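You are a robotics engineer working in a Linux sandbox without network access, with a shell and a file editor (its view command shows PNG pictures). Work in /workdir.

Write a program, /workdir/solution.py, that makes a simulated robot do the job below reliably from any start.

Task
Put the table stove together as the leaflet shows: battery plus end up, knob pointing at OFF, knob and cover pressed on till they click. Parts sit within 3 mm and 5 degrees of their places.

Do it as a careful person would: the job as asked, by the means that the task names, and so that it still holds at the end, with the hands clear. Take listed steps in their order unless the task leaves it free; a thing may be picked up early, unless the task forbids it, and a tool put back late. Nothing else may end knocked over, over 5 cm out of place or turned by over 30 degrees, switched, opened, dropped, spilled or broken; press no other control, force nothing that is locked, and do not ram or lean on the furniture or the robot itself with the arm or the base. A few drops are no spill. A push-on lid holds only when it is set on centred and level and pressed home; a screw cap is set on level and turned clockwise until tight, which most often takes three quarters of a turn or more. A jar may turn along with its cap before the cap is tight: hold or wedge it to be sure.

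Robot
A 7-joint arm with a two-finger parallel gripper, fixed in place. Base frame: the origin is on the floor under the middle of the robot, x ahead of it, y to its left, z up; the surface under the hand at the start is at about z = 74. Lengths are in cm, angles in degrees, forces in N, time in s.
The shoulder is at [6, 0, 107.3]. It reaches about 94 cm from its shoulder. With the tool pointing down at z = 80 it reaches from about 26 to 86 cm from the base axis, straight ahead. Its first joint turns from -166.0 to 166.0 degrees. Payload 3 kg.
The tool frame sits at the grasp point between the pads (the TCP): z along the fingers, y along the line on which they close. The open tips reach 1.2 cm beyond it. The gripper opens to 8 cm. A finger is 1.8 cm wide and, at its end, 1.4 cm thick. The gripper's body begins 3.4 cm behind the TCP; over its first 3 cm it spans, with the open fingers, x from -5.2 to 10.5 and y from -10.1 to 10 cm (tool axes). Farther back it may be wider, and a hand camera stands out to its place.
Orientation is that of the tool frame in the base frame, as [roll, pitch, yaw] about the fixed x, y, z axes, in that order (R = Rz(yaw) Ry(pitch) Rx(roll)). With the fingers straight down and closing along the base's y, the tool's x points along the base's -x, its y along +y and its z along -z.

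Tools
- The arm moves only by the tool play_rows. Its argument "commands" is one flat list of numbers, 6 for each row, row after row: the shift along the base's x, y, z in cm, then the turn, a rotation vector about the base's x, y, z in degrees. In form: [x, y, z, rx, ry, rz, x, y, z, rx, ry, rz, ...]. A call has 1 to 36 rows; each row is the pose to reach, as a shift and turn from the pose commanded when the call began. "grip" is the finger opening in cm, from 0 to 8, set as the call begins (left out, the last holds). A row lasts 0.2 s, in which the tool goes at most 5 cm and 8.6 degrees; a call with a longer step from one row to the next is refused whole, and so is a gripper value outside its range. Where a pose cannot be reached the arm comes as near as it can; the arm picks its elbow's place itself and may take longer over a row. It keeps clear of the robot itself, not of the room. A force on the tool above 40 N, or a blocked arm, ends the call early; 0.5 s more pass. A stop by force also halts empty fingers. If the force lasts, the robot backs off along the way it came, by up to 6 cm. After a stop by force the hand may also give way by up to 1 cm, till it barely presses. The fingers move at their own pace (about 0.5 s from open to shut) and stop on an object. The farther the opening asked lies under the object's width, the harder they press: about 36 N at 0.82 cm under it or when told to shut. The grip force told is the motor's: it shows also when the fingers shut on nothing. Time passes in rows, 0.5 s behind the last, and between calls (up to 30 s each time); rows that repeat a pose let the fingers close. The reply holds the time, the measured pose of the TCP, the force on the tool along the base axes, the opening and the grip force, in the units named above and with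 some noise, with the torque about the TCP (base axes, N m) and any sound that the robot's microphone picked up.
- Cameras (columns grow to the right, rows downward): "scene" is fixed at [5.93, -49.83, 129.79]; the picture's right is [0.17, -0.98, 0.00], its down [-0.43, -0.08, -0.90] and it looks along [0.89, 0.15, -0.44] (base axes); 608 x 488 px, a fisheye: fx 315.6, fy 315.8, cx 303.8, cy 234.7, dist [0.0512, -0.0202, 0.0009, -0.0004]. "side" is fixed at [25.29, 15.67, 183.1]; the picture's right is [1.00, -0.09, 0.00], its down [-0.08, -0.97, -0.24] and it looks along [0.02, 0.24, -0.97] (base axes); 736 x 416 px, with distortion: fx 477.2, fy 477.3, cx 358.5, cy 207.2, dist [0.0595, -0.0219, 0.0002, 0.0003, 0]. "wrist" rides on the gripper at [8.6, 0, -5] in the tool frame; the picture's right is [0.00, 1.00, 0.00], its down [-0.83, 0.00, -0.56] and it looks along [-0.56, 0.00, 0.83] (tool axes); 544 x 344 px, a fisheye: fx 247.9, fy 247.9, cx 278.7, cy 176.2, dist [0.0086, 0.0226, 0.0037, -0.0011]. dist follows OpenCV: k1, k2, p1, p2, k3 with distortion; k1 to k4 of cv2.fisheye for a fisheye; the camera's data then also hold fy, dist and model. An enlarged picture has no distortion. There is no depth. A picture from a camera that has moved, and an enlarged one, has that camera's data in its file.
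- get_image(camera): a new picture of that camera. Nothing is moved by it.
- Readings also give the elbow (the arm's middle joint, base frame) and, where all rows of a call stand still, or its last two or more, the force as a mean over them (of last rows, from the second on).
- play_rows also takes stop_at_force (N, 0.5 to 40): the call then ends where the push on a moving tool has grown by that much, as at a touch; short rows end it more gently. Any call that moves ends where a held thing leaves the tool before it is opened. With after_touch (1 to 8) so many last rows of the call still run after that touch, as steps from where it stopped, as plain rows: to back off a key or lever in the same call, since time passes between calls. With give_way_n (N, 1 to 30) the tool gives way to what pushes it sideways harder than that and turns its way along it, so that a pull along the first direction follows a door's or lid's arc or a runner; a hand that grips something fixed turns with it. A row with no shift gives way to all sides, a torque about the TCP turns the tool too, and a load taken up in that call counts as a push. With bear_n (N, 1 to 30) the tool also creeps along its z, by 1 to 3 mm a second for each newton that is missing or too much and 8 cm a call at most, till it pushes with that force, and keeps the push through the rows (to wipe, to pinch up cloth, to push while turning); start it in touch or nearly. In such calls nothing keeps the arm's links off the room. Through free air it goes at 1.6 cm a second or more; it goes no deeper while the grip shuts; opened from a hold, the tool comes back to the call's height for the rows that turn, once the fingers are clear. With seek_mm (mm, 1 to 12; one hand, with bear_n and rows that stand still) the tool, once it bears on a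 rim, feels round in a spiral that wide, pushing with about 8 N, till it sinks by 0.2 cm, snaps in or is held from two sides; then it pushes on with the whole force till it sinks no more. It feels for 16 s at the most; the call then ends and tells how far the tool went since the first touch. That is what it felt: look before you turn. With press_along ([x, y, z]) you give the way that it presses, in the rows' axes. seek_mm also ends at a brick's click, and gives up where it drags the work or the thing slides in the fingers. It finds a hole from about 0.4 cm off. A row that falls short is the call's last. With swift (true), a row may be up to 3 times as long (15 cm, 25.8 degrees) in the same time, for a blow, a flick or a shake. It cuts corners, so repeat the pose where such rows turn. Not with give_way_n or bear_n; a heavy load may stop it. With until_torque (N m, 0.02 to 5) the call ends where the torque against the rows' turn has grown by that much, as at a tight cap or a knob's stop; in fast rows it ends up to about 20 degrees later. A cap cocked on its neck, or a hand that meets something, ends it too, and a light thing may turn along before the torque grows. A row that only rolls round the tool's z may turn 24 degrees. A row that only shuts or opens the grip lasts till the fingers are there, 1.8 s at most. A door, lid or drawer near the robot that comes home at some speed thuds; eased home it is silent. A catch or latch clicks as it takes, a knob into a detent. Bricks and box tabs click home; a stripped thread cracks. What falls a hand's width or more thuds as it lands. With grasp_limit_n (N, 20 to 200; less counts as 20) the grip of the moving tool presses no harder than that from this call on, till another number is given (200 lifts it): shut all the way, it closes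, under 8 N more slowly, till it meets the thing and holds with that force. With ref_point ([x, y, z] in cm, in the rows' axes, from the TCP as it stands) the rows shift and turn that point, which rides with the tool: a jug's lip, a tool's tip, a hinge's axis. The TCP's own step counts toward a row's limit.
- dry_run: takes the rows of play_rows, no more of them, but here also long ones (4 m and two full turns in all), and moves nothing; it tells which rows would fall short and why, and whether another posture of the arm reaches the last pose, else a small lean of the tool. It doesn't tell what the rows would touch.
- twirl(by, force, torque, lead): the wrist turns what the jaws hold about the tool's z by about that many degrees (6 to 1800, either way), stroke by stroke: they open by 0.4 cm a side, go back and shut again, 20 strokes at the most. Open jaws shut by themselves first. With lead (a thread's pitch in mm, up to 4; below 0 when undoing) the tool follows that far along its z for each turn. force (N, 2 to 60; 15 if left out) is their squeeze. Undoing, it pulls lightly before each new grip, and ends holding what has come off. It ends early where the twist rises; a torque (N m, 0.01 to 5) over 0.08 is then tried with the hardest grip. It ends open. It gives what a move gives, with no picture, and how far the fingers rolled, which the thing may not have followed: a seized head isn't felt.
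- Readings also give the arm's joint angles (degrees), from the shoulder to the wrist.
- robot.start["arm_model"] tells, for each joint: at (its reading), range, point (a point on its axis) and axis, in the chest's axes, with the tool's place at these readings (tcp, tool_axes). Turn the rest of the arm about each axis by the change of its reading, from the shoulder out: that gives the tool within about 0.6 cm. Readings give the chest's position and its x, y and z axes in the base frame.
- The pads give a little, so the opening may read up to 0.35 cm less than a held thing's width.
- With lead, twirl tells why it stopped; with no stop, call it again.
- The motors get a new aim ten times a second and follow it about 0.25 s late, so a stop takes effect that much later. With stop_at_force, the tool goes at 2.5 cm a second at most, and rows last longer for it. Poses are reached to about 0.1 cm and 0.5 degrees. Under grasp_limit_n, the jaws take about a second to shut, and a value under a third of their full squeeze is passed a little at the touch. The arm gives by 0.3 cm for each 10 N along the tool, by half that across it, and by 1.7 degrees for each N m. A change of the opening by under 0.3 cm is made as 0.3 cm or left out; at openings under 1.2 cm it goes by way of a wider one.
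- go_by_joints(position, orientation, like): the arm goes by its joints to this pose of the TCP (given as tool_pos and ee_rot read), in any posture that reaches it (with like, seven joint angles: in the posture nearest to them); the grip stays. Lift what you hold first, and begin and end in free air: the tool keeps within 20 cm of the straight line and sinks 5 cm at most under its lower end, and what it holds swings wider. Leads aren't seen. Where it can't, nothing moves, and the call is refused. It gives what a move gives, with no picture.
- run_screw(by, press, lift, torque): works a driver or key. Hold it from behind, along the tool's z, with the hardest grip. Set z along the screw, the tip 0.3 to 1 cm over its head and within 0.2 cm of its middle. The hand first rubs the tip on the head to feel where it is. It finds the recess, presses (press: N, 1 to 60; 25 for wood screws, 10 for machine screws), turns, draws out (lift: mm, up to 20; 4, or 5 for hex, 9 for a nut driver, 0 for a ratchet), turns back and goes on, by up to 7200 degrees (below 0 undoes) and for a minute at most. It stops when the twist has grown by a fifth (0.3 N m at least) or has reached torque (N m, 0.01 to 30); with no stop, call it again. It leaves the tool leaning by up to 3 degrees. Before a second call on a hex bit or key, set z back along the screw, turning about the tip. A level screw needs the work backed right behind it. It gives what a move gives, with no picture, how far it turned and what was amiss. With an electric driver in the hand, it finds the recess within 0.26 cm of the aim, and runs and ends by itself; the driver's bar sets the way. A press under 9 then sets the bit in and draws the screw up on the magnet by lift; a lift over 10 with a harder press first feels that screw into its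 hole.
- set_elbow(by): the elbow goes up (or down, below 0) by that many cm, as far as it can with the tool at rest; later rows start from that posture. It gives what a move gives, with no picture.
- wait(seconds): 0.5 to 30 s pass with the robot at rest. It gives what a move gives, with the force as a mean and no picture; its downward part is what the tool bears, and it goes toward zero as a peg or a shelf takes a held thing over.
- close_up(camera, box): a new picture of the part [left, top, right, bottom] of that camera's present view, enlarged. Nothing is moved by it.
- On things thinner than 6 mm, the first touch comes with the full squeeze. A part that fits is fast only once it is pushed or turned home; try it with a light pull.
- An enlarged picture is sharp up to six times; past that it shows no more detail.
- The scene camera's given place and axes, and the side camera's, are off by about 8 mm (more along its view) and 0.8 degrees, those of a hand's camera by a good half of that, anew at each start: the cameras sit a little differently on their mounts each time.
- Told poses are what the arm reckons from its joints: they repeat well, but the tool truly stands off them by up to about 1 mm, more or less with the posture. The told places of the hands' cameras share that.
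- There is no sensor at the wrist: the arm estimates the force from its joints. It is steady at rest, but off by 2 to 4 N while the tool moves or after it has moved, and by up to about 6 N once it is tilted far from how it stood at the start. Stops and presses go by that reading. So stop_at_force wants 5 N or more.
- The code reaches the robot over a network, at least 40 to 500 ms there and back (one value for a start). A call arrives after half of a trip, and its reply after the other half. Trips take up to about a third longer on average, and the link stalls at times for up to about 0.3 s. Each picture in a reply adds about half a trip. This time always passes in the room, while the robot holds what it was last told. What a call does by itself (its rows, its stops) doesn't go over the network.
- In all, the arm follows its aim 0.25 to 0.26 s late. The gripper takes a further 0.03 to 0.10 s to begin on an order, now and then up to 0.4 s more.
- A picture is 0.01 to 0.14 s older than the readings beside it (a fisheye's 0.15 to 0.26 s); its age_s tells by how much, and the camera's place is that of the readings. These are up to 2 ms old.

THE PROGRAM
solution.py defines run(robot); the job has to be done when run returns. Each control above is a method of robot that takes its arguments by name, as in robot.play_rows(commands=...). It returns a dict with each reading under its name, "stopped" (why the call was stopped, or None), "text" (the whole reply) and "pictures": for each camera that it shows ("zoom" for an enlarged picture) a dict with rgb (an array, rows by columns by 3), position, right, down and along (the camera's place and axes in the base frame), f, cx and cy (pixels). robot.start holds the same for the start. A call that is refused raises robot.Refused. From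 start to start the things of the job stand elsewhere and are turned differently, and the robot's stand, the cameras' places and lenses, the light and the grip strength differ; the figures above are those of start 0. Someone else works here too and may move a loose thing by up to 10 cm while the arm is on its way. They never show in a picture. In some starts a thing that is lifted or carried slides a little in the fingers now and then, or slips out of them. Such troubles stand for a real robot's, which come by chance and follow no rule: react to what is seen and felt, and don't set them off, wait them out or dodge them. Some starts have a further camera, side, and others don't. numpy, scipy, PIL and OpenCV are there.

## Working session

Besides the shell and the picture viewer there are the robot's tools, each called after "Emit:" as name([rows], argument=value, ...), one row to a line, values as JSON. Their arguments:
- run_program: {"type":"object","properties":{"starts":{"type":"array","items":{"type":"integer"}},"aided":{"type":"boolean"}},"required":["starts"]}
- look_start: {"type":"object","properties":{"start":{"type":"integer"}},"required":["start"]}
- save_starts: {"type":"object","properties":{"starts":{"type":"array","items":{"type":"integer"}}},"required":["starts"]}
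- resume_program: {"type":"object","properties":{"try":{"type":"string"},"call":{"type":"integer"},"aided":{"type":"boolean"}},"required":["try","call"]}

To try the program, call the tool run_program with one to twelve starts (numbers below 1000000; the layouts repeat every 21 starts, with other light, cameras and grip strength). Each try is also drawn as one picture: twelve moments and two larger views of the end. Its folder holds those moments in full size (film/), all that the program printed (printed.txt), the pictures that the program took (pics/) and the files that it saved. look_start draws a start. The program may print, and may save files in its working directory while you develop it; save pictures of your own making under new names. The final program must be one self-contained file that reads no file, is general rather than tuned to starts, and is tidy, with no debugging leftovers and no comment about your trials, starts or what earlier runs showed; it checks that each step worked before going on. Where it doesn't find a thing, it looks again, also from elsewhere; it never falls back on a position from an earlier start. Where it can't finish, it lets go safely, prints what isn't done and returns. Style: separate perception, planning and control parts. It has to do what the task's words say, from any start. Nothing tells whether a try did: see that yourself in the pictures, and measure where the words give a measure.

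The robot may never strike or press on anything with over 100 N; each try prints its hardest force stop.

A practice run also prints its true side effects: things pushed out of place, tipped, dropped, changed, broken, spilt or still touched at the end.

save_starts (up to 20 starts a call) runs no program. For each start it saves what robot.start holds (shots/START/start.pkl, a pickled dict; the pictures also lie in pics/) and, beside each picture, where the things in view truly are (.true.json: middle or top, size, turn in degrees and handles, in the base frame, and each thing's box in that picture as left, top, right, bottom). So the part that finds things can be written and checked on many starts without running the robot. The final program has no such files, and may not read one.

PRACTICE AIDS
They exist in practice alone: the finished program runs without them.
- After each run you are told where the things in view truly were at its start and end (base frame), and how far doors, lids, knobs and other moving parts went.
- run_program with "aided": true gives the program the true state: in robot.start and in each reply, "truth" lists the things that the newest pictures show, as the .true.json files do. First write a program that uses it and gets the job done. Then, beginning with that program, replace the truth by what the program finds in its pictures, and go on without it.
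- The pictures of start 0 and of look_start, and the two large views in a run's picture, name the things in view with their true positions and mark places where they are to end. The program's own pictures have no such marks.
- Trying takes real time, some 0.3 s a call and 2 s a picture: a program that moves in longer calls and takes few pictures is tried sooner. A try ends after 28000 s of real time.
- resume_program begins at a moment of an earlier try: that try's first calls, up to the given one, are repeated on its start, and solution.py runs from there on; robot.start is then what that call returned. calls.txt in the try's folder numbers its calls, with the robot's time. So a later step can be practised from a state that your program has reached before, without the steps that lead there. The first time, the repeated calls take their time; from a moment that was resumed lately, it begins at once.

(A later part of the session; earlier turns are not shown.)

Emit:
run_program(starts=[111,108,97,99,103,109,116,117,118,119,120], aided=true)

```text
start 111: the program ran to its end; ended at 1144 s after 638 calls; force stops 0; side effects: none; picture: runs/054_start111/film.png
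truly, at the start (base frame, cm): table stove middle [41.6, 42.7, 77.5], turned -47.0 degrees; igniter middle [42.3, 19.3, 76.2], turned -123.0 degrees; flame probe middle [70.1, 9.9, 76.4], turned 58.0 degrees; burner head middle [22.9, 56.3, 76.3], turned 2.0 degrees; flame ring middle [12.0, 63.0, 74.7], turned -118.0 degrees; centre cap middle [65.0, 41.4, 75.2], turned -50.0 degrees; drip pan middle [29.7, 71.1, 75.0], turned -38.0 degrees; support fin middle [61.7, 31.3, 78.7], turned 45.0 degrees; support fin middle [65.2, 27.7, 78.7], turned 45.0 degrees; support fin middle [68.7, 24.2, 78.7], turned 45.0 degrees; support fin middle [72.3, 20.6, 78.7], turned 45.0 degrees; battery middle [10.0, 75.4, 77.1], turned 107.0 degrees; battery cover middle [58.6, 3.7, 75.4], turned 136.0 degrees; stove knob middle [51.3, 13.9, 75.4], turned 145.0 degrees; parts stand middle [65.1, 24.0, 75.2], turned -45.0 degrees
truly, at the end (base frame, cm): table stove middle [41.6, 42.7, 77.5], turned -47.0 degrees; igniter middle [39.4, 47.9, 81.6], turned -111.0 degrees; flame probe middle [41.8, 45.3, 81.8], turned 10.0 degrees; burner head middle [38.2, 44.3, 81.7], turned -78.0 degrees; flame ring middle [38.2, 44.3, 83.4], turned -152.0 degrees; centre cap middle [38.3, 44.4, 84.0], turned -23.0 degrees; drip pan middle [38.3, 44.4, 80.0], turned -100.0 degrees; support fin middle [45.7, 44.1, 82.7], turned -2.0 degrees; support fin middle [38.6, 51.9, 82.7], turned 88.0 degrees; support fin middle [30.7, 44.7, 82.7], turned 178.0 degrees; support fin middle [37.9, 36.9, 82.7], turned -92.0 degrees; battery middle [52.4, 37.5, 78.3], turned 100.0 degrees; battery cover middle [52.4, 37.5, 80.5], turned -152.0 degrees; stove knob middle [43.9, 29.6, 80.6], turned -48.0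 degrees
The stove is put together.
VERDICT ok
real 1343s cpu 132s

start 108: the program ran to its end; ended at 1430 s after 715 calls; force stops 0; side effects: none; picture: runs/054_start108/film.png
truly, at the start (base frame, cm): table stove middle [37.8, 38.4, 77.5], turned -52.0 degrees; igniter middle [62.4, 14.3, 77.2], turned -31.0 degrees; flame probe middle [50.3, 6.2, 76.4], turned -41.0 degrees; burner head middle [15.9, 46.0, 76.3], turned -41.0 degrees; flame ring middle [9.3, 51.2, 74.7], turned 116.0 degrees; centre cap middle [68.7, 32.4, 75.2], turned -122.0 degrees; drip pan middle [17.7, 65.0, 75.0], turned 152.0 degrees; support fin middle [57.2, 28.1, 78.7], turned 45.0 degrees; support fin middle [60.7, 24.6, 78.7], turned 45.0 degrees; support fin middle [64.3, 21.1, 78.7], turned 45.0 degrees; support fin middle [67.8, 17.5, 78.7], turned 45.0 degrees; battery middle [1.6, 69.5, 77.1], turned -173.0 degrees; battery cover middle [55.3, 4.2, 75.4], turned 131.0 degrees; stove knob middle [51.5, 13.0, 75.4], turned 119.0 degrees
truly, at the end (base frame, cm): table stove middle [37.8, 38.4, 77.5], turned -52.0 degrees; igniter middle [36.1, 43.7, 81.6], turned 7.0 degrees; flame probe middle [38.3, 41.0, 81.8], turned -63.0 degrees; burner head middle [34.7, 40.3, 81.7], turned -122.0 degrees; flame ring middle [34.7, 40.4, 83.4], turned 81.0 degrees; centre cap middle [34.8, 40.3, 84.0], turned -78.0 degrees; drip pan middle [34.6, 40.3, 80.0], turned 84.0 degrees; support fin middle [42.1, 39.5, 82.7], turned -7.0 degrees; support fin middle [35.6, 47.8, 82.7], turned 83.0 degrees; support fin middle [27.3, 41.2, 82.7], turned 173.0 degrees; support fin middle [33.8, 32.9, 82.7], turned -97.0 degrees; battery middle [48.2, 32.4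, 78.3], turned 151.0 degrees; battery cover middle [48.3, 32.4, 80.5], turned -176.0 degrees; stove knob middle [39.2, 25.2, 80.6], turned -52.0 degrees
The stove is put together.
VERDICT ok
real 1652s cpu 324s

start 97: the program ran to its end; ended at 1134 s after 587 calls; force stops 0; side effects: none; picture: runs/054_start97/film.png
truly, at the start (base frame, cm): table stove middle [41.6, 48.6, 77.5], turned -45.0 degrees; igniter middle [55.0, 27.8, 76.2], turned -98.0 degrees; flame probe middle [70.4, 39.9, 77.4], turned -119.0 degrees; burner head middle [13.7, 57.1, 76.3], turned 63.0 degrees; flame ring middle [4.5, 73.0, 74.7], turned -56.0 degrees; centre cap middle [78.0, 16.1, 75.2], turned 45.0 degrees; drip pan middle [29.8, 71.9, 75.0], turned -47.0 degrees; support fin middle [61.8, 40.9, 78.7], turned 55.0 degrees; support fin middle [65.9, 38.0, 78.7], turned 55.0 degrees; support fin middle [70.0, 35.1, 78.7], turned 55.0 degrees; support fin middle [74.0, 32.2, 78.7], turned 55.0 degrees; battery middle [10.9, 67.4, 77.1], turned 120.0 degrees; battery cover middle [59.5, 16.4, 75.4], turned 17.0 degrees; stove knob middle [52.3, 24.0, 75.4], turned 125.0 degrees; parts stand middle [66.4, 34.3, 75.2], turned -35.0 degrees
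truly, at the end (base frame, cm): table stove middle [41.6, 48.7, 77.5], turned -45.0 degrees; igniter middle [39.3, 53.8, 81.6], turned -68.0 degrees; flame probe middle [41.8, 51.3, 81.8], turned 167.0 degrees; burner head middle [38.2, 50.2, 81.7], turned 18.0 degrees; flame ring middle [38.2, 50.3, 83.4], turned -161.0 degrees; centre cap middle [38.2, 50.3, 84.0], turned 90.0 degrees; drip pan middle [38.2, 50.3, 80.0], turned -72.0 degrees; support fin middle [45.7, 50.2, 82.7], turned 0.0 degrees; support fin middle [38.2, 57.7, 82.7], turned 90.0 degrees; support fin middle [30.7, 50.2, 82.7], turned 180.0 degrees; support fin middle [38.2, 42.8, 82.7], turned -90.0 degrees; battery middle [52.7, 43.9, 78.3], turned 105.0 degrees; battery cover middle [52.7, 43.9, 80.5], turned 77.0 degrees; stove knob middle [44.5, 35.7, 80.6], turned -45.0 degrees
The stove is put together.
VERDICT ok
real 1316s cpu 127s

start 99: the program ran to its end; ended at 1042 s after 532 calls; force stops 0; side effects: none; picture: runs/054_start99/film.png
truly, at the start (base frame, cm): table stove middle [38.3, 38.3, 77.5], turned -45.0 degrees; igniter middle [57.1, 3.9, 76.2], turned -34.0 degrees; flame probe middle [58.4, 8.4, 76.4], turned 32.0 degrees; burner head middle [16.3, 74.3, 76.3], turned 164.0 degrees; flame ring middle [4.0, 59.9, 74.7], turned -106.0 degrees; centre cap middle [71.0, 9.0, 75.2], turned 55.0 degrees; drip pan middle [23.8, 59.4, 75.0], turned -51.0 degrees; support fin middle [59.3, 29.6, 78.7], turned 40.0 degrees; support fin middle [62.5, 25.7, 78.7], turned 40.0 degrees; support fin middle [65.7, 21.9, 78.7], turned 40.0 degrees; support fin middle [68.9, 18.0, 78.7], turned 40.0 degrees; battery middle [13.1, 42.8, 77.1], turned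 149.0 degrees; battery cover middle [49.6, 12.0, 75.4], turned -132.0 degrees; stove knob middle [42.2, 14.7, 75.4], turned -14.0 degrees; parts stand middle [62.0, 22.1, 75.2], turned -50.0 degrees
truly, at the end (base frame, cm): table stove middle [38.3, 38.3, 77.5], turned -45.0 degrees; igniter middle [36.0, 43.4, 81.6], turned 22.0 degrees; flame probe middle [38.4, 41.0, 81.8], turned 2.0 degrees; burner head middle [34.9, 39.9, 81.7], turned 119.0 degrees; flame ring middle [34.9, 39.9, 83.4], turned -136.0 degrees; centre cap middle [34.9, 39.9, 84.0], turned 55.0 degrees; drip pan middle [34.9, 39.9, 80.0], turned -109.0 degrees; support fin middle [42.4, 39.8, 82.7], turned -1.0 degrees; support fin middle [35.0, 47.4, 82.7], turned 90.0 degrees; support fin middle [27.4, 39.9, 82.7], turned 180.0 degrees; support fin middle [34.8, 32.4, 82.7], turned -90.0 degrees; battery middle [49.2, 33.5, 78.3], turned 134.0 degrees; battery cover middle [49.3, 33.5, 80.5], turned -42.0 degrees; stove knob middle [41.1, 25.3, 80.6], turned -45.0 degrees
The stove is put together.
VERDICT ok
real 1247s cpu 115s

start 103: the program ran to its end; ended at 1150 s after 593 calls; force stops 0; side effects: none; picture: runs/054_start103/film.png
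truly, at the start (base frame, cm): table stove middle [43.7, 43.9, 77.5], turned -32.0 degrees; igniter middle [77.3, 38.0, 76.2], turned 92.0 degrees; flame probe middle [83.4, 18.2, 76.4], turned 11.0 degrees; burner head middle [8.9, 75.7, 76.3], turned -121.0 degrees; flame ring middle [10.7, 61.1, 74.7], turned 127.0 degrees; centre cap middle [73.5, 39.5, 75.2], turned -138.0 degrees; drip pan middle [27.7, 68.5, 75.0], turned -33.0 degrees; support fin middle [65.2, 34.8, 78.7], turned 45.0 degrees; support fin middle [68.7, 31.3, 78.7], turned 45.0 degrees; support fin middle [72.3, 27.7, 78.7], turned 45.0 degrees; support fin middle [75.8, 24.2, 78.7], turned 45.0 degrees; battery middle [25.3, 86.6, 77.1], turned -77.0 degrees; battery cover middle [63.9, 15.1, 75.4], turned 64.0 degrees; stove knob middle [53.4, 22.6, 75.4], turned -144.0 degrees
truly, at the end (base frame, cm): table stove middle [43.7, 43.9, 77.5], turned -32.0 degrees; igniter middle [40.4, 48.4, 81.6], turned -45.0 degrees; flame probe middle [43.3, 46.6, 81.8], turned -82.0 degrees; burner head middle [40.1, 44.7, 81.7], turned -154.0 degrees; flame ring middle [40.1, 44.7, 83.4], turned 94.0 degrees; centre cap middle [40.1, 44.7, 84.0], turned 84.0 degrees; drip pan middle [40.1, 44.7, 80.0], turned -78.0 degrees; support fin middle [47.4, 46.3, 82.7], turned 13.0 degrees; support fin middle [38.4, 52.0, 82.7], turned 102.0 degrees; support fin middle [32.8, 43.0, 82.7], turned -167.0 degrees; support fin middle [41.7, 37.4, 82.7], turned -78.0 degrees; battery middle [55.6, 41.7, 78.3], turned 41.0 degrees; battery cover middle [55.6, 41.7, 80.5], turned 136.0 degrees; stove knob middle [49.4, 31.9, 80.6], turned -32.0 degrees
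The stove is put together.
VERDICT ok
real 1322s cpu 116s

start 109: the program ran to its end; ended at 1137 s after 590 calls; force stops 0; side effects: none; picture: runs/054_start109/film.png
truly, at the start (base frame, cm): table stove middle [38.5, 36.9, 77.5], turned -45.0 degrees; igniter middle [47.7, 4.9, 76.2], turned -174.0 degrees; flame probe middle [64.5, 5.7, 76.4], turned 19.0 degrees; burner head middle [15.0, 41.5, 76.3], turned 121.0 degrees; flame ring middle [7.2, 53.0, 74.7], turned 117.0 degrees; centre cap middle [70.9, 10.1, 75.2], turned -60.0 degrees; drip pan middle [20.5, 63.5, 75.0], turned 25.0 degrees; support fin middle [56.0, 27.3, 78.7], turned 45.0 degrees; support fin middle [59.5, 23.7, 78.7], turned 45.0 degrees; support fin middle [63.0, 20.1, 78.7], turned 45.0 degrees; support fin middle [66.5, 16.6, 78.7], turned 45.0 degrees; battery middle [-0.2, 63.5, 77.1], turned 108.0 degrees; battery cover middle [55.1, 2.2, 75.4], turned 162.0 degrees; stove knob middle [48.4, 11.4, 75.4], turned -167.0 degrees; parts stand middle [59.3, 20.0, 75.2], turned -45.0 degrees
truly, at the end (base frame, cm): table stove middle [38.5, 36.9, 77.5], turned -45.0 degrees; igniter middle [36.2, 42.0, 81.6], turned -114.0 degrees; flame probe middle [38.6, 39.5, 81.8], turned -26.0 degrees; burner head middle [35.1, 38.4, 81.7], turned 65.0 degrees; flame ring middle [35.0, 38.4, 83.4], turned 88.0 degrees; centre cap middle [35.0, 38.5, 84.0], turned -90.0 degrees; drip pan middle [35.1, 38.4, 80.0], turned -39.0 degrees; support fin middle [42.5, 38.4, 82.7], turned 0.0 degrees; support fin middle [35.0, 45.9, 82.7], turned 90.0 degrees; support fin middle [27.6, 38.4, 82.7], turned -180.0 degrees; support fin middle [35.0, 30.9, 82.7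], turned -90.0 degrees; battery middle [49.6, 32.2, 78.3], turned 78.0 degrees; battery cover middle [49.6, 32.2, 80.5], turned -124.0 degrees; stove knob middle [41.4, 24.0, 80.6], turned -45.0 degrees
The stove is put together.
VERDICT ok
real 1363s cpu 133s

start 116: the program ran to its end; ended at 951 s after 524 calls; force stops 0; side effects: none; picture: runs/054_start116/film.png
truly, at the start (base frame, cm): table stove middle [39.6, 46.9, 77.5], turned -44.0 degrees; igniter middle [27.0, 37.1, 76.2], turned 47.0 degrees; flame probe middle [56.7, 28.0, 77.4], turned -54.0 degrees; burner head middle [5.9, 76.2, 76.3], turned 163.0 degrees; flame ring middle [13.7, 50.4, 74.7], turned -127.0 degrees; centre cap middle [62.7, 14.6, 75.2], turned 155.0 degrees; drip pan middle [19.4, 67.4, 75.0], turned -50.0 degrees; support fin middle [59.8, 37.7, 78.7], turned 46.0 degrees; support fin middle [63.4, 34.3, 78.7], turned 46.0 degrees; support fin middle [67.0, 30.8, 78.7], turned 46.0 degrees; support fin middle [70.6, 27.4, 78.7], turned 46.0 degrees; battery middle [8.0, 55.5, 77.1], turned 178.0 degrees; battery cover middle [55.5, 16.8, 75.4], turned -23.0 degrees; stove knob middle [43.4, 18.8, 75.4], turned 103.0 degrees; parts stand middle [63.3, 30.6, 75.2], turned -44.0 degrees
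truly, at the end (base frame, cm): table stove middle [39.6, 46.9, 77.5], turned -44.0 degrees; igniter middle [37.2, 52.0, 81.6], turned 78.0 degrees; flame probe middle [39.7, 49.6, 81.8], turned 37.0 degrees; burner head middle [36.2, 48.4, 81.7], turned 104.0 degrees; flame ring middle [36.1, 48.4, 83.4], turned -51.0 degrees; centre cap middle [36.2, 48.5, 84.0], turned -159.0 degrees; drip pan middle [36.2, 48.4, 80.0], turned -107.0 degrees; support fin middle [43.6, 48.6, 82.7], turned 1.0 degrees; support fin middle [36.0, 55.9, 82.7], turned 92.0 degrees; support fin middle [28.6, 48.2, 82.7], turned -178.0 degrees; support fin middle [36.4, 40.9, 82.7], turned -89.0 degrees; battery middle [50.8, 42.5, 78.3], turned 164.0 degrees; battery cover middle [50.8, 42.5, 80.5], turned 24.0 degrees; stove knob middle [42.8, 34.1, 80.6], turned -43.0 degrees
The stove is put together.
VERDICT ok
real 1199s cpu 110s

start 117: the program ran to its end; ended at 1075 s after 565 calls; force stops 1, the hardest at 41 N; side effects: none; picture: runs/054_start117/film.png
truly, at the start (base frame, cm): table stove middle [55.6, 14.1, 77.5], turned -89.0 degrees; igniter middle [76.4, -12.7, 76.2], turned 54.0 degrees; flame probe middle [59.5, -32.8, 76.4], turned 175.0 degrees; burner head middle [45.4, 58.4, 76.3], turned -29.0 degrees; flame ring middle [54.8, 57.5, 74.7], turned -73.0 degrees; centre cap middle [37.2, -7.7, 75.2], turned 142.0 degrees; drip pan middle [57.0, 42.5, 75.0], turned -111.0 degrees; support fin middle [64.1, -7.8, 78.7], turned -1.0 degrees; support fin middle [64.0, -12.8, 78.7], turned -1.0 degrees; support fin middle [63.9, -17.8, 78.7], turned -1.0 degrees; support fin middle [63.9, -22.8, 78.7], turned -1.0 degrees; battery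 middle [43.7, 49.2, 77.1], turned 79.0 degrees; battery cover middle [43.1, -29.0, 75.4], turned 18.0 degrees; stove knob middle [44.6, -11.6, 75.4], turned -97.0 degrees; parts stand middle [61.3, -15.2, 75.2], turned -91.0 degrees
truly, at the end (base frame, cm): table stove middle [55.6, 14.1, 77.5], turned -89.0 degrees; igniter middle [57.5, 19.4, 81.6], turned -65.0 degrees; flame probe middle [57.7, 15.9, 81.8], turned -94.0 degrees; burner head middle [54.3, 17.6, 81.7], turned -58.0 degrees; flame ring middle [54.3, 17.6, 83.4], turned 167.0 degrees; centre cap middle [54.3, 17.6, 84.0], turned 128.0 degrees; drip pan middle [54.3, 17.6, 80.0], turned 143.0 degrees; support fin middle [59.7, 12.3, 82.7], turned -44.0 degrees; support fin middle [59.5, 23.0, 82.7], turned 46.0 degrees; support fin middle [48.8, 22.8, 82.7], turned 136.0 degrees; support fin middle [49.1, 12.2, 82.7], turned -134.0 degrees; battery middle [60.4, 3.0, 78.3], turned 49.0 degrees; battery cover middle [60.4, 3.0, 80.5], turned 79.0 degrees; stove knob middle [48.8, 2.8, 80.6], turned -88.0 degrees
The stove is put together.
VERDICT ok
real 1287s cpu 117s

start 118: the program ran to its end; ended at 1059 s after 532 calls; force stops 0; side effects: none; picture: runs/054_start118/film.png
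truly, at the start (base frame, cm): table stove middle [41.6, 48.6, 77.5], turned -45.0 degrees; igniter middle [55.0, 27.8, 76.2], turned -98.0 degrees; flame probe middle [70.4, 39.9, 77.4], turned -119.0 degrees; burner head middle [13.7, 57.1, 76.3], turned 63.0 degrees; flame ring middle [4.5, 73.0, 74.7], turned -56.0 degrees; centre cap middle [78.0, 16.1, 75.2], turned 45.0 degrees; drip pan middle [29.8, 71.9, 75.0], turned -47.0 degrees; support fin middle [61.8, 40.9, 78.7], turned 55.0 degrees; support fin middle [65.9, 38.0, 78.7], turned 55.0 degrees; support fin middle [70.0, 35.1, 78.7], turned 55.0 degrees; support fin middle [74.0, 32.2, 78.7], turned 55.0 degrees; battery middle [10.9, 67.4, 77.1], turned 120.0 degrees; battery cover middle [59.5, 16.4, 75.4], turned 17.0 degrees; stove knob middle [52.3, 24.0, 75.4], turned 125.0 degrees; parts stand middle [66.4, 34.3, 75.2], turned -35.0 degrees
truly, at the end (base frame, cm): table stove middle [41.6, 48.7, 77.5], turned -45.0 degrees; igniter middle [39.3, 53.8, 81.6], turned -147.0 degrees; flame probe middle [41.8, 51.3, 81.8], turned 168.0 degrees; burner head middle [38.2, 50.2, 81.7], turned 3.0 degrees; flame ring middle [38.2, 50.2, 83.4], turned -161.0 degrees; centre cap middle [38.2, 50.3, 84.0], turned 90.0 degrees; drip pan middle [38.3, 50.2, 80.0], turned -74.0 degrees; support fin middle [45.7, 50.2, 82.7], turned 0.0 degrees; support fin middle [38.2, 57.7, 82.7], turned 90.0 degrees; support fin middle [30.7, 50.2, 82.7], turned 180.0 degrees; support fin middle [38.2, 42.7, 82.7], turned -90.0 degrees; battery middle [52.7, 43.9, 78.3], turned 105.0 degrees; battery cover middle [52.7, 43.9, 80.5], turned 77.0 degrees; stove knob middle [44.5, 35.7, 80.6], turned -45.0 degrees
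The stove is put together.
VERDICT ok
real 1293s cpu 114s

start 119: the program ran to its end; ended at 1176 s after 586 calls; force stops 0; side effects: none; picture: runs/054_start119/film.png
truly, at the start (base frame, cm): table stove middle [43.9, 41.7, 77.5], turned -43.0 degrees; igniter middle [68.7, 13.6, 77.2], turned 72.0 degrees; flame probe middle [56.5, 11.8, 76.4], turned 96.0 degrees; burner head middle [13.3, 80.2, 76.3], turned 123.0 degrees; flame ring middle [11.1, 59.3, 74.7], turned 142.0 degrees; centre cap middle [68.4, 36.7, 75.2], turned -30.0 degrees; drip pan middle [27.7, 69.5, 75.0], turned -155.0 degrees; support fin middle [64.2, 26.9, 78.7], turned 49.0 degrees; support fin middle [68.0, 23.6, 78.7], turned 49.0 degrees; support fin middle [71.8, 20.4, 78.7], turned 49.0 degrees; support fin middle [75.6, 17.1, 78.7], turned 49.0 degrees; battery middle [18.7, 46.8, 77.1], turned -14.0 degrees; battery cover middle [62.6, 6.8, 75.4], turned -77.0 degrees; stove knob middle [48.9, 13.8, 75.4], turned -144.0 degrees
truly, at the end (base frame, cm): table stove middle [43.9, 41.7, 77.5], turned -43.0 degrees; igniter middle [41.4, 46.7, 81.6], turned 88.0 degrees; flame probe middle [44.0, 44.4, 81.8], turned 68.0 degrees; burner head middle [40.4, 43.1, 81.7], turned -71.0 degrees; flame ring middle [40.5, 43.1, 83.4], turned 115.0 degrees; centre cap middle [40.4, 43.1, 84.0], turned 107.0 degrees; drip pan middle [40.5, 43.2, 80.0], turned 146.0 degrees; support fin middle [48.0, 43.3, 82.7], turned 2.0 degrees; support fin middle [40.2, 50.6, 82.7], turned 92.0 degrees; support fin middle [33.0, 42.9, 82.7], turned -178.0 degrees; support fin middle [40.7, 35.7, 82.7], turned -88.0 degrees; battery cover middle [55.2, 37.3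, 80.5], turned -16.0 degrees; stove knob middle [47.2, 28.8, 80.6], turned -44.0 degrees
The stove is put together.
VERDICT ok
real 1344s cpu 131s

start 120: the program ran to its end; ended at 1199 s after 568 calls; force stops 0; side effects: none; picture: runs/054_start120/film.png
truly, at the start (base frame, cm): table stove middle [38.3, 38.3, 77.5], turned -45.0 degrees; igniter middle [57.1, 3.9, 76.2], turned -34.0 degrees; flame probe middle [58.4, 8.4, 76.4], turned 32.0 degrees; burner head middle [16.3, 74.3, 76.3], turned 164.0 degrees; flame ring middle [4.0, 59.9, 74.7], turned -106.0 degrees; centre cap middle [71.0, 9.0, 75.2], turned 55.0 degrees; drip pan middle [23.8, 59.4, 75.0], turned -51.0 degrees; support fin middle [59.3, 29.6, 78.7], turned 40.0 degrees; support fin middle [62.5, 25.7, 78.7], turned 40.0 degrees; support fin middle [65.7, 21.9, 78.7], turned 40.0 degrees; support fin middle [68.9, 18.0, 78.7], turned 40.0 degrees; battery middle [13.1, 42.8, 77.1], turned 149.0 degrees; battery cover middle [49.6, 12.0, 75.4], turned -132.0 degrees; stove knob middle [42.2, 14.7, 75.4], turned -14.0 degrees; parts stand middle [62.0, 22.1, 75.2], turned -50.0 degrees
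truly, at the end (base frame, cm): table stove middle [38.3, 38.3, 77.5], turned -45.0 degrees; igniter middle [36.0, 43.4, 81.6], turned 10.0 degrees; flame probe middle [38.4, 40.9, 81.8], turned 2.0 degrees; burner head middle [34.9, 39.8, 81.7], turned 119.0 degrees; flame ring middle [34.8, 39.8, 83.4], turned -136.0 degrees; centre cap middle [34.9, 39.9, 84.0], turned 55.0 degrees; drip pan middle [35.0, 39.8, 80.0], turned -111.0 degrees; support fin middle [42.4, 39.8, 82.7], turned 0.0 degrees; support fin middle [35.0, 47.4, 82.7], turned 90.0 degrees; support fin middle [27.4, 39.9, 82.7], turned 180.0 degrees; support fin middle [34.8, 32.4, 82.7], turned -91.0 degrees; battery middle [49.3, 33.4, 78.3], turned 136.0 degrees; battery cover middle [49.3, 33.5, 80.5], turned -42.0 degrees; stove knob middle [41.1, 25.3, 80.6], turned -45.0 degrees
The stove is put together.
VERDICT ok
real 1336s cpu 126s
```

```bash
cd /workdir/dev && ./sm.sh 054 2>&1 | tail -60; ls /workdir /workdir/dev /workdir/dev/src
```

```text
== 054_start103: 
 VERDICT ok;
== 054_start108: 222 fingers missed cap; F233 0.67 59°; F240 0.78 59°; 253 cap had to be drawn into open; F263 0.72 57°; F273 0.74 59°; 287 cap had to be drawn into open; F297 0.73 59°; F307 0.79 59°; 320 cap had to be drawn into open; F331 0.70 57°; F340 0.80 59°; G338 cap w2.4 p-11; G383 fin w6.6 p-1; G424 fin w6.6 p0; 439 fin SLIP; G447 fin w6.6 p0; G502 fin w6.6 p0; G539 fin w6.6 p-10; G585 battery w3.3 p-0; 699 JOINTS; 
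 VERDICT ok;
== 054_start109: F52 0.56 0°; F59 0.58 0°; 178 drip pan SLIP; F187 0.86 0°; F193 0.87 0°; G191 pan w0.3 p10; G232 ring w5.8 p-0; 
 VERDICT ok;
== 054_start111: 439 battery SLIP; F450 0.77 0°; F456 0.80 0°; G454 battery w3.3 p-0; G499 cover w5.0 p0; 511 battery cover gone; F524 0.85 0°; F530 0.80 0°; G528 cover w5.0 p0; G582 knob w4.0 p-0; 
 VERDICT ok;
== 054_start116: 
 VERDICT ok;
== 054_start117: 179 ring gone; F196 0.94 0°; F202 0.87 0°; G200 ring w5.8 p-0; G248 cap w2.4 p-30; 
 VERDICT ok;
== 054_start118: 
 VERDICT ok;
== 054_start119: 111 head gone; F122 0.67 0°; F128 0.73 0°; G126 head w2.8 p-40; G171 pan w0.3 p10; 217 ring SLIP; F228 0.76 0°; F237 0.78 0°; G233 ring w5.8 p0; G274 cap w2.4 p0; 
 VERDICT ok;
== 054_start120: F52 0.47 0°; F58 0.64 0°; 
 VERDICT ok;
== 054_start97: F52 0.49 0°; F58 0.74 0°; 171 drip pan SLIP; F182 0.92 0°; F190 0.92 0°; G188 pan w0.3 p10; G231 ring w5.8 p-0; 
 VERDICT ok;
== 054_start99: 
 VERDICT ok;
/workdir:
dev
pics
runs
shots
solution.py
start0
tmp

/workdir/dev:
__pycache__
all.sh
build.sh
data.py
dims.py
e1.py
e2.py
e3.py
e4.py
ed.py
fit_parts.py
fit_parts2.py
fit_stove.py
fitlib.py
mont.py
sm.sh
src
t.py
t10.py
t11.py
t12.py
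t13.py
t14.py
t15.py
t16.py
t17.py
t18.py
t19.py
t2.py
t20.py
t21.py
t22.py
t23.py
t3.py
t4.py
t5.py
t6.py
t7.py
t8.py
t9.py
t_16.py
t_16b.py
t_81.py
t_85.py
t_all.py
t_cal.py
t_col.py
t_fin.py
t_find.py
t_flip.py
t_hand.py
t_hand2.py
t_hunt.py
t_jump.py
t_k.py
t_leaf.py
t_lean.py
t_mem.py
t_mem2.py
t_noway.py
t_pad.py
t_park.py
t_plan.py
t_tab.py
t_tip.py
tr.sh
truth.py
util.py
x_collect.py
x_debug.py
x_exp.py
x_opt.py
xlib.py

/workdir/dev/src:
00_head.py
10_geometry.py
20_models.py
30_vision.py
40_search.py
45_camera.py
50_kinematics.py
55_steps.py
60_planner.py
70_arm.py
80_scout.py
90_job.py
```

```bash
cd /workdir/runs; ls 054_start117 | head; grep -n -i "above 40\|force\|stop" 054_start117/printed.txt | head -30; wc -l 054_start117/calls.txt
```

```text
calls.txt
film
film.png
looks.pkl
ov
pics
printed.txt
solution.py
states.pkl
trace.txt
565 054_start117/calls.txt
```

```bash
cd /workdir/dev; cat tr.sh; cat sm.sh; cat build.sh; cat x_debug.py
```

```text
#!/bin/bash
# tr.sh run from to
awk -v a=$2 -v b=$3 '{if($1==">"||$1=="L"||$1=="F")n=$2} n>=a&&n<=b' /workdir/runs/$1/trace.txt | sed "s/'stop_at_force'/sf/; s/'stopped': //; s/support //; s/  */ /g; s/\[ /[/g; s/ \]/]/g" | cut -c1-${4:-170}
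#!/usr/bin/env python
import sys,glob,re,ast
for d in sorted(glob.glob(f'/workdir/runs/{sys.argv[1]}*/trace.txt')):
    o='== '+d.split('/')[-2]+':'; n=0; last=None; hot=False
    for l in open(d):
        s=None
        if l.startswith(' >'): n=l.split()[1]; s=f'{n} JOINTS' if "'like'" in l else None
        elif l.startswith('  DROP'): s='\n DROP'; hot=True
        elif l.startswith('Trying'):
            t=l[14:76].strip('.\n'); hot=True
            for a,b in (('the |support |centre |burner |flame ',''),('did not get through','stuck'),('is not where it was','gone'),('slipped out of fingers','SLIP'),('did not find its seat','no seat'),('there is ',''),('has shifted in fingers','shifted'),(r'stopped in row \d+: ','')): t=re.sub(a,b,t)
            s='*' if t==last else f'{n} {t}'; last=t
        elif l.startswith('  F'):
            m=re.search(r'F (\d+) .*?\d+s ([-\d.]+) \[([^\]]*)\] (\d+);',l); last=None
            if m:
                s=f'F{m[1]} {m[2]} {m[4]}°'
                if '{' in l:
                    t=ast.literal_eval(l[l.index('{'):]); e=sum((a-float(b))**2 for a,b in zip(t['centre'],m[3].split()))**.5
                    if e>.4 or abs(t['tilt']-int(m[4]))>7: s+=f' !({e:.1f},{t["tilt"]}°)'
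            else: s='F-'
        elif l.startswith('  G'):
            m=re.search(r'(\w+) cost ([\d.]+) w ([\d.]+).*pitch (-?\d+)',l)
            if hot: s=f'G{n} {m[1]} w{m[3]} p{m[4]}'
        elif 'look_on_seat' in l: hot=False
        elif l.startswith(('VERD','Not fin')): s='\n '+l.strip()[:150]
        if s: o+=' '+s+';'
    print(o if len(o)<1500 else o[:1100]+" ... "+o[-350:])
#!/bin/bash
# usage: build.sh [extra files]; concatenates the sources
cd /workdir; cat dev/src/*.py "$@" > solution.py; python -c "import ast;ast.parse(open('solution.py').read())" && wc -l solution.py


# ---- development only ----
import sys as _sys, time as _time, os as _os, pickle as _pickle
np.set_printoptions(precision=2, suppress=True, linewidth=200)
_log = open('trace.txt', 'w', buffering=1); _N = [0, 0]; _print = print
def print(*a): _print(*a, file=_log); (str(a[0]).startswith((' ', 'Trying')) or _print(*a))
Sighting.agrees = lambda s, pose, slack=1.2: ((abs(s.targets - s.places(pose)[:, None]) < slack) & (s.trust > 0.1)).any(1)
class _Rob:
    def __init__(s, r): s.r = r; s.start = dict(r.start, pictures=r.get_image(camera='wrist')['pictures']) if _RESUME else r.start; s.Refused = r.Refused; s.truth = []
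    def __getattr__(s, n):
        def f(**k):
            _save()
            if _N[0] == 1350: _N[0] += 1; raise Impasse('call cap')
            r = getattr(s.r, n)(**k); _N[0] += 1
            if r.get('truth'): s.truth = r['truth']
            if n in ('play_rows', 'set_elbow', 'go_by_joints') or (n == 'wait' and any('sound' in x or 'heard' in x for x in r)):
                o = {a: b for a, b in k.items() if a != 'commands'}
                ex = {a: b for a, b in r.items() if a not in ('t', 'tool_pos', 'ee_rot', 'force', 'wrist_torque', 'gripper_width', 'grip_force', 'joint angles', 'elbow', 'chest position', 'chest axes', 'text', 'pictures', 'truth') and b and 'mean' not in a and 'joints allow' not in a and 'stopped in' not in a and 'so far' not in a}
                if 'stopped' in ex: ex['stopped'] = ex['stopped'].replace('the force on the tool changed by as much as was asked', 'FORCE').replace("the commanded pose now lies on the row's line, as far along as the tool got", 'LINE').replace('stopped in ', '')
                print(f" > {_N[0]} t={r['t']:.0f} n={len(k.get('commands', [])) // 6}", o or '', np.array(r['tool_pos']), 'F', np.round(r['force'], 1), 'w', r['gripper_width'], r['grip_force'], ex or '', *(('J', np.round(r['joint angles']).astype(int)) if abs(r['joint angles'][2]) > 25 else ()))
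            return r
        return f
def _overlay(views, thing, screens):
    _os.makedirs('ov', exist_ok=True)
    for k, s in enumerate(sightings_of(views, thing, screens)):
        im = (255 * (s.view.bytes[..., ::-1] / 255) ** .7).astype(np.uint8).copy(); s.match(thing.pose, 3)
        for u, o in zip(s.outline(thing.pose)[0], s.agrees(thing.pose)): cv2.circle(im, tuple(np.round(u * 8).astype(int).tolist()), 8, (0, 255, 0) if o else (0, 0, 255), -1, cv2.LINE_AA, 3)
        cv2.imwrite(f'ov/{_N[0]:03d}_{k}.jpg', im)
def _truth(thing):
    tr = [t for t in _R[0].truth if t['name'].endswith(thing.shape.name)]
    mid = apply(thing.pose, (3.5, 1.3, -1.5)) if thing.shape is STOVE else thing.middle
    return mid, (min(tr, key=lambda t: norm(mid - t['centre'])) if tr else None)
def _pack(views): return [dict(png=cv2.imencode('.png', v.bytes)[1], f=v.focal, cx=v.centre[0] + .5, cy=v.centre[1] + .5, tool=v.tool, opening=v.opening, mount=inverse(v.tool) @ v.pose) for v in views[:4]]
_find_part = find_part
def find_part(views, shape, places, guesses, world):
    t = _time.process_time(); F = _find_part(views, shape, places, guesses, world)
    print(f'  F {_N[0]} {shape.name} {_time.process_time() - t:.0f}s', *[f'{w:.2f} {t.middle.round(1)} {lean_of(t.pose):.0f};' for w, t in F[:4]], F and _truth(F[0][1])[1])
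    if F: _overlay(views, F[0][1], world.things)
    with open('looks.pkl', 'ab') as f: _pickle.dump(dict(n=_N[0], fn='find_part', name=shape.name, places=places, guesses=guesses, truth=_R[0].truth, table=(world.table.pose, world.table.half), found=[(w, t.pose) for w, t in F], screens=[(s.shape.name, s.pose) for s in world.things], views=_pack(views)), f)
    return F
def _spy(fn, only=None):
    def g(views, thing, screens, *a, **k):
        if _N[1] or _sys._getframe(1).f_code.co_name in ('hunt', 'settle'): return fn(views, thing, screens, *a, **k)
        _N[1] = 1; p = thing.pose; r = fn(views, thing, screens, *a, **k); _N[1] = 0; T = views[0].tool; who = _sys._getframe(1).f_code.co_name
        if who == 'look_before_touching' and r > .3 or who == 'on_seats' and fn.__name__ == 'track': return r
        mid, tr = _truth(thing)
        print(f"  L {_N[0]} {who} {thing.shape.name} {r:.2f}", (thing.pose - p)[:3, 3] @ T[:3, :3], (turn_between(p, thing.pose) @ T[:3, :3]).round(1), *(('err', mid - tr['centre'], 'yaw', tr['yaw'], 'tilt', tr['tilt'], round(lean_of(thing.pose), 1)) if tr else ()))
        _overlay(views[:2], thing, screens)
        with open('looks.pkl', 'ab') as f: _pickle.dump(dict(n=_N[0], fn=fn.__name__, name=thing.shape.name, before=p, after=thing.pose, args=a, r=r, truth=tr, screens=[(s.shape.name, s.pose) for s in screens],
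            who=who, views=_pack(views)), f)
        return r
    return g
track = _spy(track); fit = _spy(fit); _R = []; _run = run
def _timed(cls, name):
    fn = getattr(cls, name)
    def g(*a, **k):
        t = _time.process_time(); r = fn(*a, **k); t = _time.process_time() - t
        if name == 'grasp' and r:
            T = r[1] @ r[0].tool; print(f"  G {a[1].shape.name} cost {r[0].cost:.1f} w {r[0].width} open {r[2]:.1f} roll {a[0].kinematics.roll(T):.0f} pitch {np.degrees(np.arcsin(-T[2,0])):.0f} ({t:.1f}s)")
        elif t > 3: print(f'  T {name} {t:.1f}s')
        return r
    setattr(cls, name, g)
_timed(Planner, 'grasp'); _timed(Planner, 'way'); _timed(Scout, 'survey')
_J = []; _RESUME = None; _DROPS = {}
def _save():
    if not _J or not _J[0].world.table or len(_J[0].world.things) < 16: return
    j = _J[0]; w = j.world; ix = w.things.index
    with open('states.pkl', 'ab') as f: _pickle.dump(dict(n=_N[0], mount=j.scout.camera.mount, cam=(j.scout.camera.focal, j.scout.camera.centre, j.scout.camera.size), table=(w.table.pose, w.table.half), things=[(t.shape.name, t.pose) for t in w.things], doubtful=[ix(t) for t in w.doubtful], held=w.held and ix(w.held),
        fitted={STEPS.index(s): ix(p) for s, p in j.fitted.items()}, pressed=[ix(p) for p in j.pressed], measured=[ix(p) for p in j.scout.measured], aim=j.arm.aim, opening=j.arm.opening), f)
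_travel = Scout.travel; _dropped = set(); _rng = []
def travel(s, goal):
    part, arm = s.world.held, s.arm
    if part and part.shape in _DROPS and part not in _dropped:
        _dropped.add(part); _rng or _rng.append(np.random.default_rng(int(abs(s.camera.mount[0, 3]) * 1e6))); rng = _rng[0]
        if rng.random() < _DROPS[part.shape]:
            way = s.planner.route(arm.aim, goal, arm.opening); at = way[rng.integers(len(way))]
            at = raised(at @ frame(turn=(rng.uniform(-15, 15), rng.uniform(-25, 45), 0)), rng.uniform(0, 3)); s.planner.wary = False
            with suppress(Setback): _travel(s, at)
            print('  DROP', part.shape.name); s.world.held = None; arm.set_fingers(8); s.world.held = part; arm.set_fingers(0)
    _travel(s, goal)
Scout.travel = travel
_assemble = Job.assemble
def assemble(j):
    _J.append(j)
    if _RESUME:
        with open(f'/workdir/runs/{_RESUME[0]}/states.pkl', 'rb') as f:
            while (s := _pickle.load(f))['n'] != _RESUME[1]: pass
        names = {x.name: x for x in [STOVE, STAND, LEAFLET, *TIPS]}; w = j.world; _N[0] = s['n']
        w.table = Table(*s['table']); T = w.things = [Thing(names[n], p) for n, p in s['things']]; w.doubtful = [T[i] for i in s['doubtful']]; w.held = s['held'] and T[s['held']]
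        j.fitted = {STEPS[a]: T[b] for a, b in s['fitted'].items()}; j.pressed = {T[i] for i in s['pressed']}; j.scout.measured = {T[i] for i in s['measured']}; j.arm.aim = s['aim']; j.scout.camera.mount = s['mount']
        j.scout.survey = lambda: None; c = j.complete; j.complete = lambda step, part: step in j.fitted or c(step, part)
        for step in STEPS:
            if step not in j.fitted and (not c(step, next(t for t in w.without(*j.fitted.values()) if t.shape is step.shape)) or step is STEPS[-1]): j.review()
            if len(j.fitted) >= len(s['fitted']) + _RESUME[2]: break
    else: _assemble(j)
Job.assemble = assemble
def _verdict():
    j = _J[0]; r = _R[0]
    if not r.truth: return
    st = j.world.get(STOVE); j.scout.mind_posture(); j.scout.stand_at(j.planner.kinematics.azimuth(st.middle), 40); j.scout.camera.take(j.scout.camera.whole)
    t = next(t for t in r.truth if t['name'] == 'table stove'); bad = []; worst = 0
    P = shifted(st.pose, (t['centre'] - apply(st.pose, (3.5, 1.3, -1.5))))
    for step in STEPS:
        mid, tr = _truth(Thing(step.shape, P @ step.seat))
        if not tr: bad.append(step.shape.name + '?'); continue
        d = norm(mid - tr['centre']); a = max(tr['tilt'], 0 if is_round(step.shape) else abs((bearing((P @ step.seat)[:3, 0]) - tr['yaw'] + 45) % 90 - 45))
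        if d > .24 or a > 2.5: bad.append(f'{step.shape.name} {d:.2f} {a:.0f}')
    print('VERDICT', bad or 'ok')
def run(robot):
    _R.append(_Rob(robot))
    if _RESUME: _R[0].start = {**_pickle.load(open('/workdir/runs/010_start0/start.pkl', 'rb')), **_R[0].start}
    t = _time.time(); _run(_R[0]); _verdict(); print(f'real {_time.time() - t:.0f}s cpu {_time.process_time():.0f}s')
```

```bash
cd /workdir/runs; grep -n "stopped" 054_start117/trace.txt | cut -c1-260 | head -40; echo; head -5 054_start117/calls.txt | cut -c1-200; cat 054_start117/printed.txt
```

```text
36: > 62 t=122 n=20 {'stop_at_force': 7} [57.53 19.42 82.33] F [-0.6  0.9  0.6] w 1.11 31.8 {'stopped': 'row 18: FORCE; LINE'}
67: > 97 t=193 n=20 {'stop_at_force': 7} [57.75 15.9  82.41] F [-0.7  1.1 -0.2] w 1.11 32.1 {'stopped': 'row 19: FORCE; LINE'}
98: > 132 t=264 n=22 {'stop_at_force': 7} [54.27 17.68 82.53] F [0.9 0.1 2. ] w 5.29 31.7 {'stopped': 'row 19: FORCE; LINE'}
127: > 165 t=328 n=12 {'stop_at_force': 7} [54.31 10.4  81.16] F [-0.4  0.4 -0.6] w 0.35 31.4 {'stopped': 'row 10: FORCE; LINE'}
178: > 239 t=452 n=19 {'stop_at_force': 7} [54.4  17.72 84.31] F [ 0.5 -0.7 -0.1] w 5.59 31.2 {'stopped': 'row 17: FORCE; LINE'}
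212: > 278 t=528 n=18 {'stop_at_force': 7} [54.37 17.69 85.81] F [0.3 0.8 0.5] w 2.24 32.0 {'stopped': 'row 16: FORCE; LINE'}
242: > 315 t=590 n=21 {'stop_at_force': 7} [59.7  12.36 85.78] F [ 0.7  0.3 -0.6] w 6.56 32.6 {'stopped': 'row 20: FORCE; LINE'}
275: > 353 t=667 n=21 {'stop_at_force': 7} [59.51 23.06 85.67] F [-0.5 -0.2  0.8] w 6.56 31.3 {'stopped': 'row 19: FORCE; LINE'}
309: > 398 t=751 n=21 {'stop_at_force': 7} [48.86 22.86 85.76] F [-0.3  0.7 -0.3] w 6.56 32.2 {'stopped': 'row 19: FORCE; LINE'}
342: > 438 t=828 n=21 {'stop_at_force': 7} [49.13 12.27 85.75] F [-0.8  0.2  2.1] w 6.56 32.3 {'stopped': 'row 19: FORCE; LINE'}
390: > 493 t=939 n=4 {'grip': 3.8} [ 43.16 -28.91  76.18] F [ 0.  -0.3  2.4] w 4.89 31.7 {'stopped': 'row 1: the force on the tool passed its limit at 41 N (the readings are from after the stop); the commanded pose is now the measured one'}
403: > 510 t=976 n=20 {'stop_at_force': 7} [60.43  3.   81.31] F [ 0.8 -0.2  1.1] w 4.89 32.1 {'stopped': 'row 16: FORCE; LINE'}
404: > 511 t=980 n=22 {'stop_at_force': 26} [60.4   3.04 81.21] F [-0.3  0.5  0.4] w 4.89 31.8 {'stopped': 'row 20: FORCE; LINE', 'heard': 'snap'}
433: > 544 t=1037 n=18 {'stop_at_force': 7} [48.82  2.84 81.16] F [-0.7 -0.3  1.2] w 3.81 31.8 {'stopped': 'row 14: FORCE; LINE'}
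434: > 545 t=1040 n=22 {'stop_at_force': 26} [48.8   2.83 81.04] F [-0.9 -0.8 -2.2] w 3.78 32.6 {'stopped': 'row 15: FORCE; LINE', 'heard': 'snap'}

1 2.0 s play_rows
2 2.1 s close_up
3 3.3 s wait
4 8.1 s play_rows
5 8.2 s close_up
The stove is put together.
VERDICT ok
real 1287s cpu 117s
```

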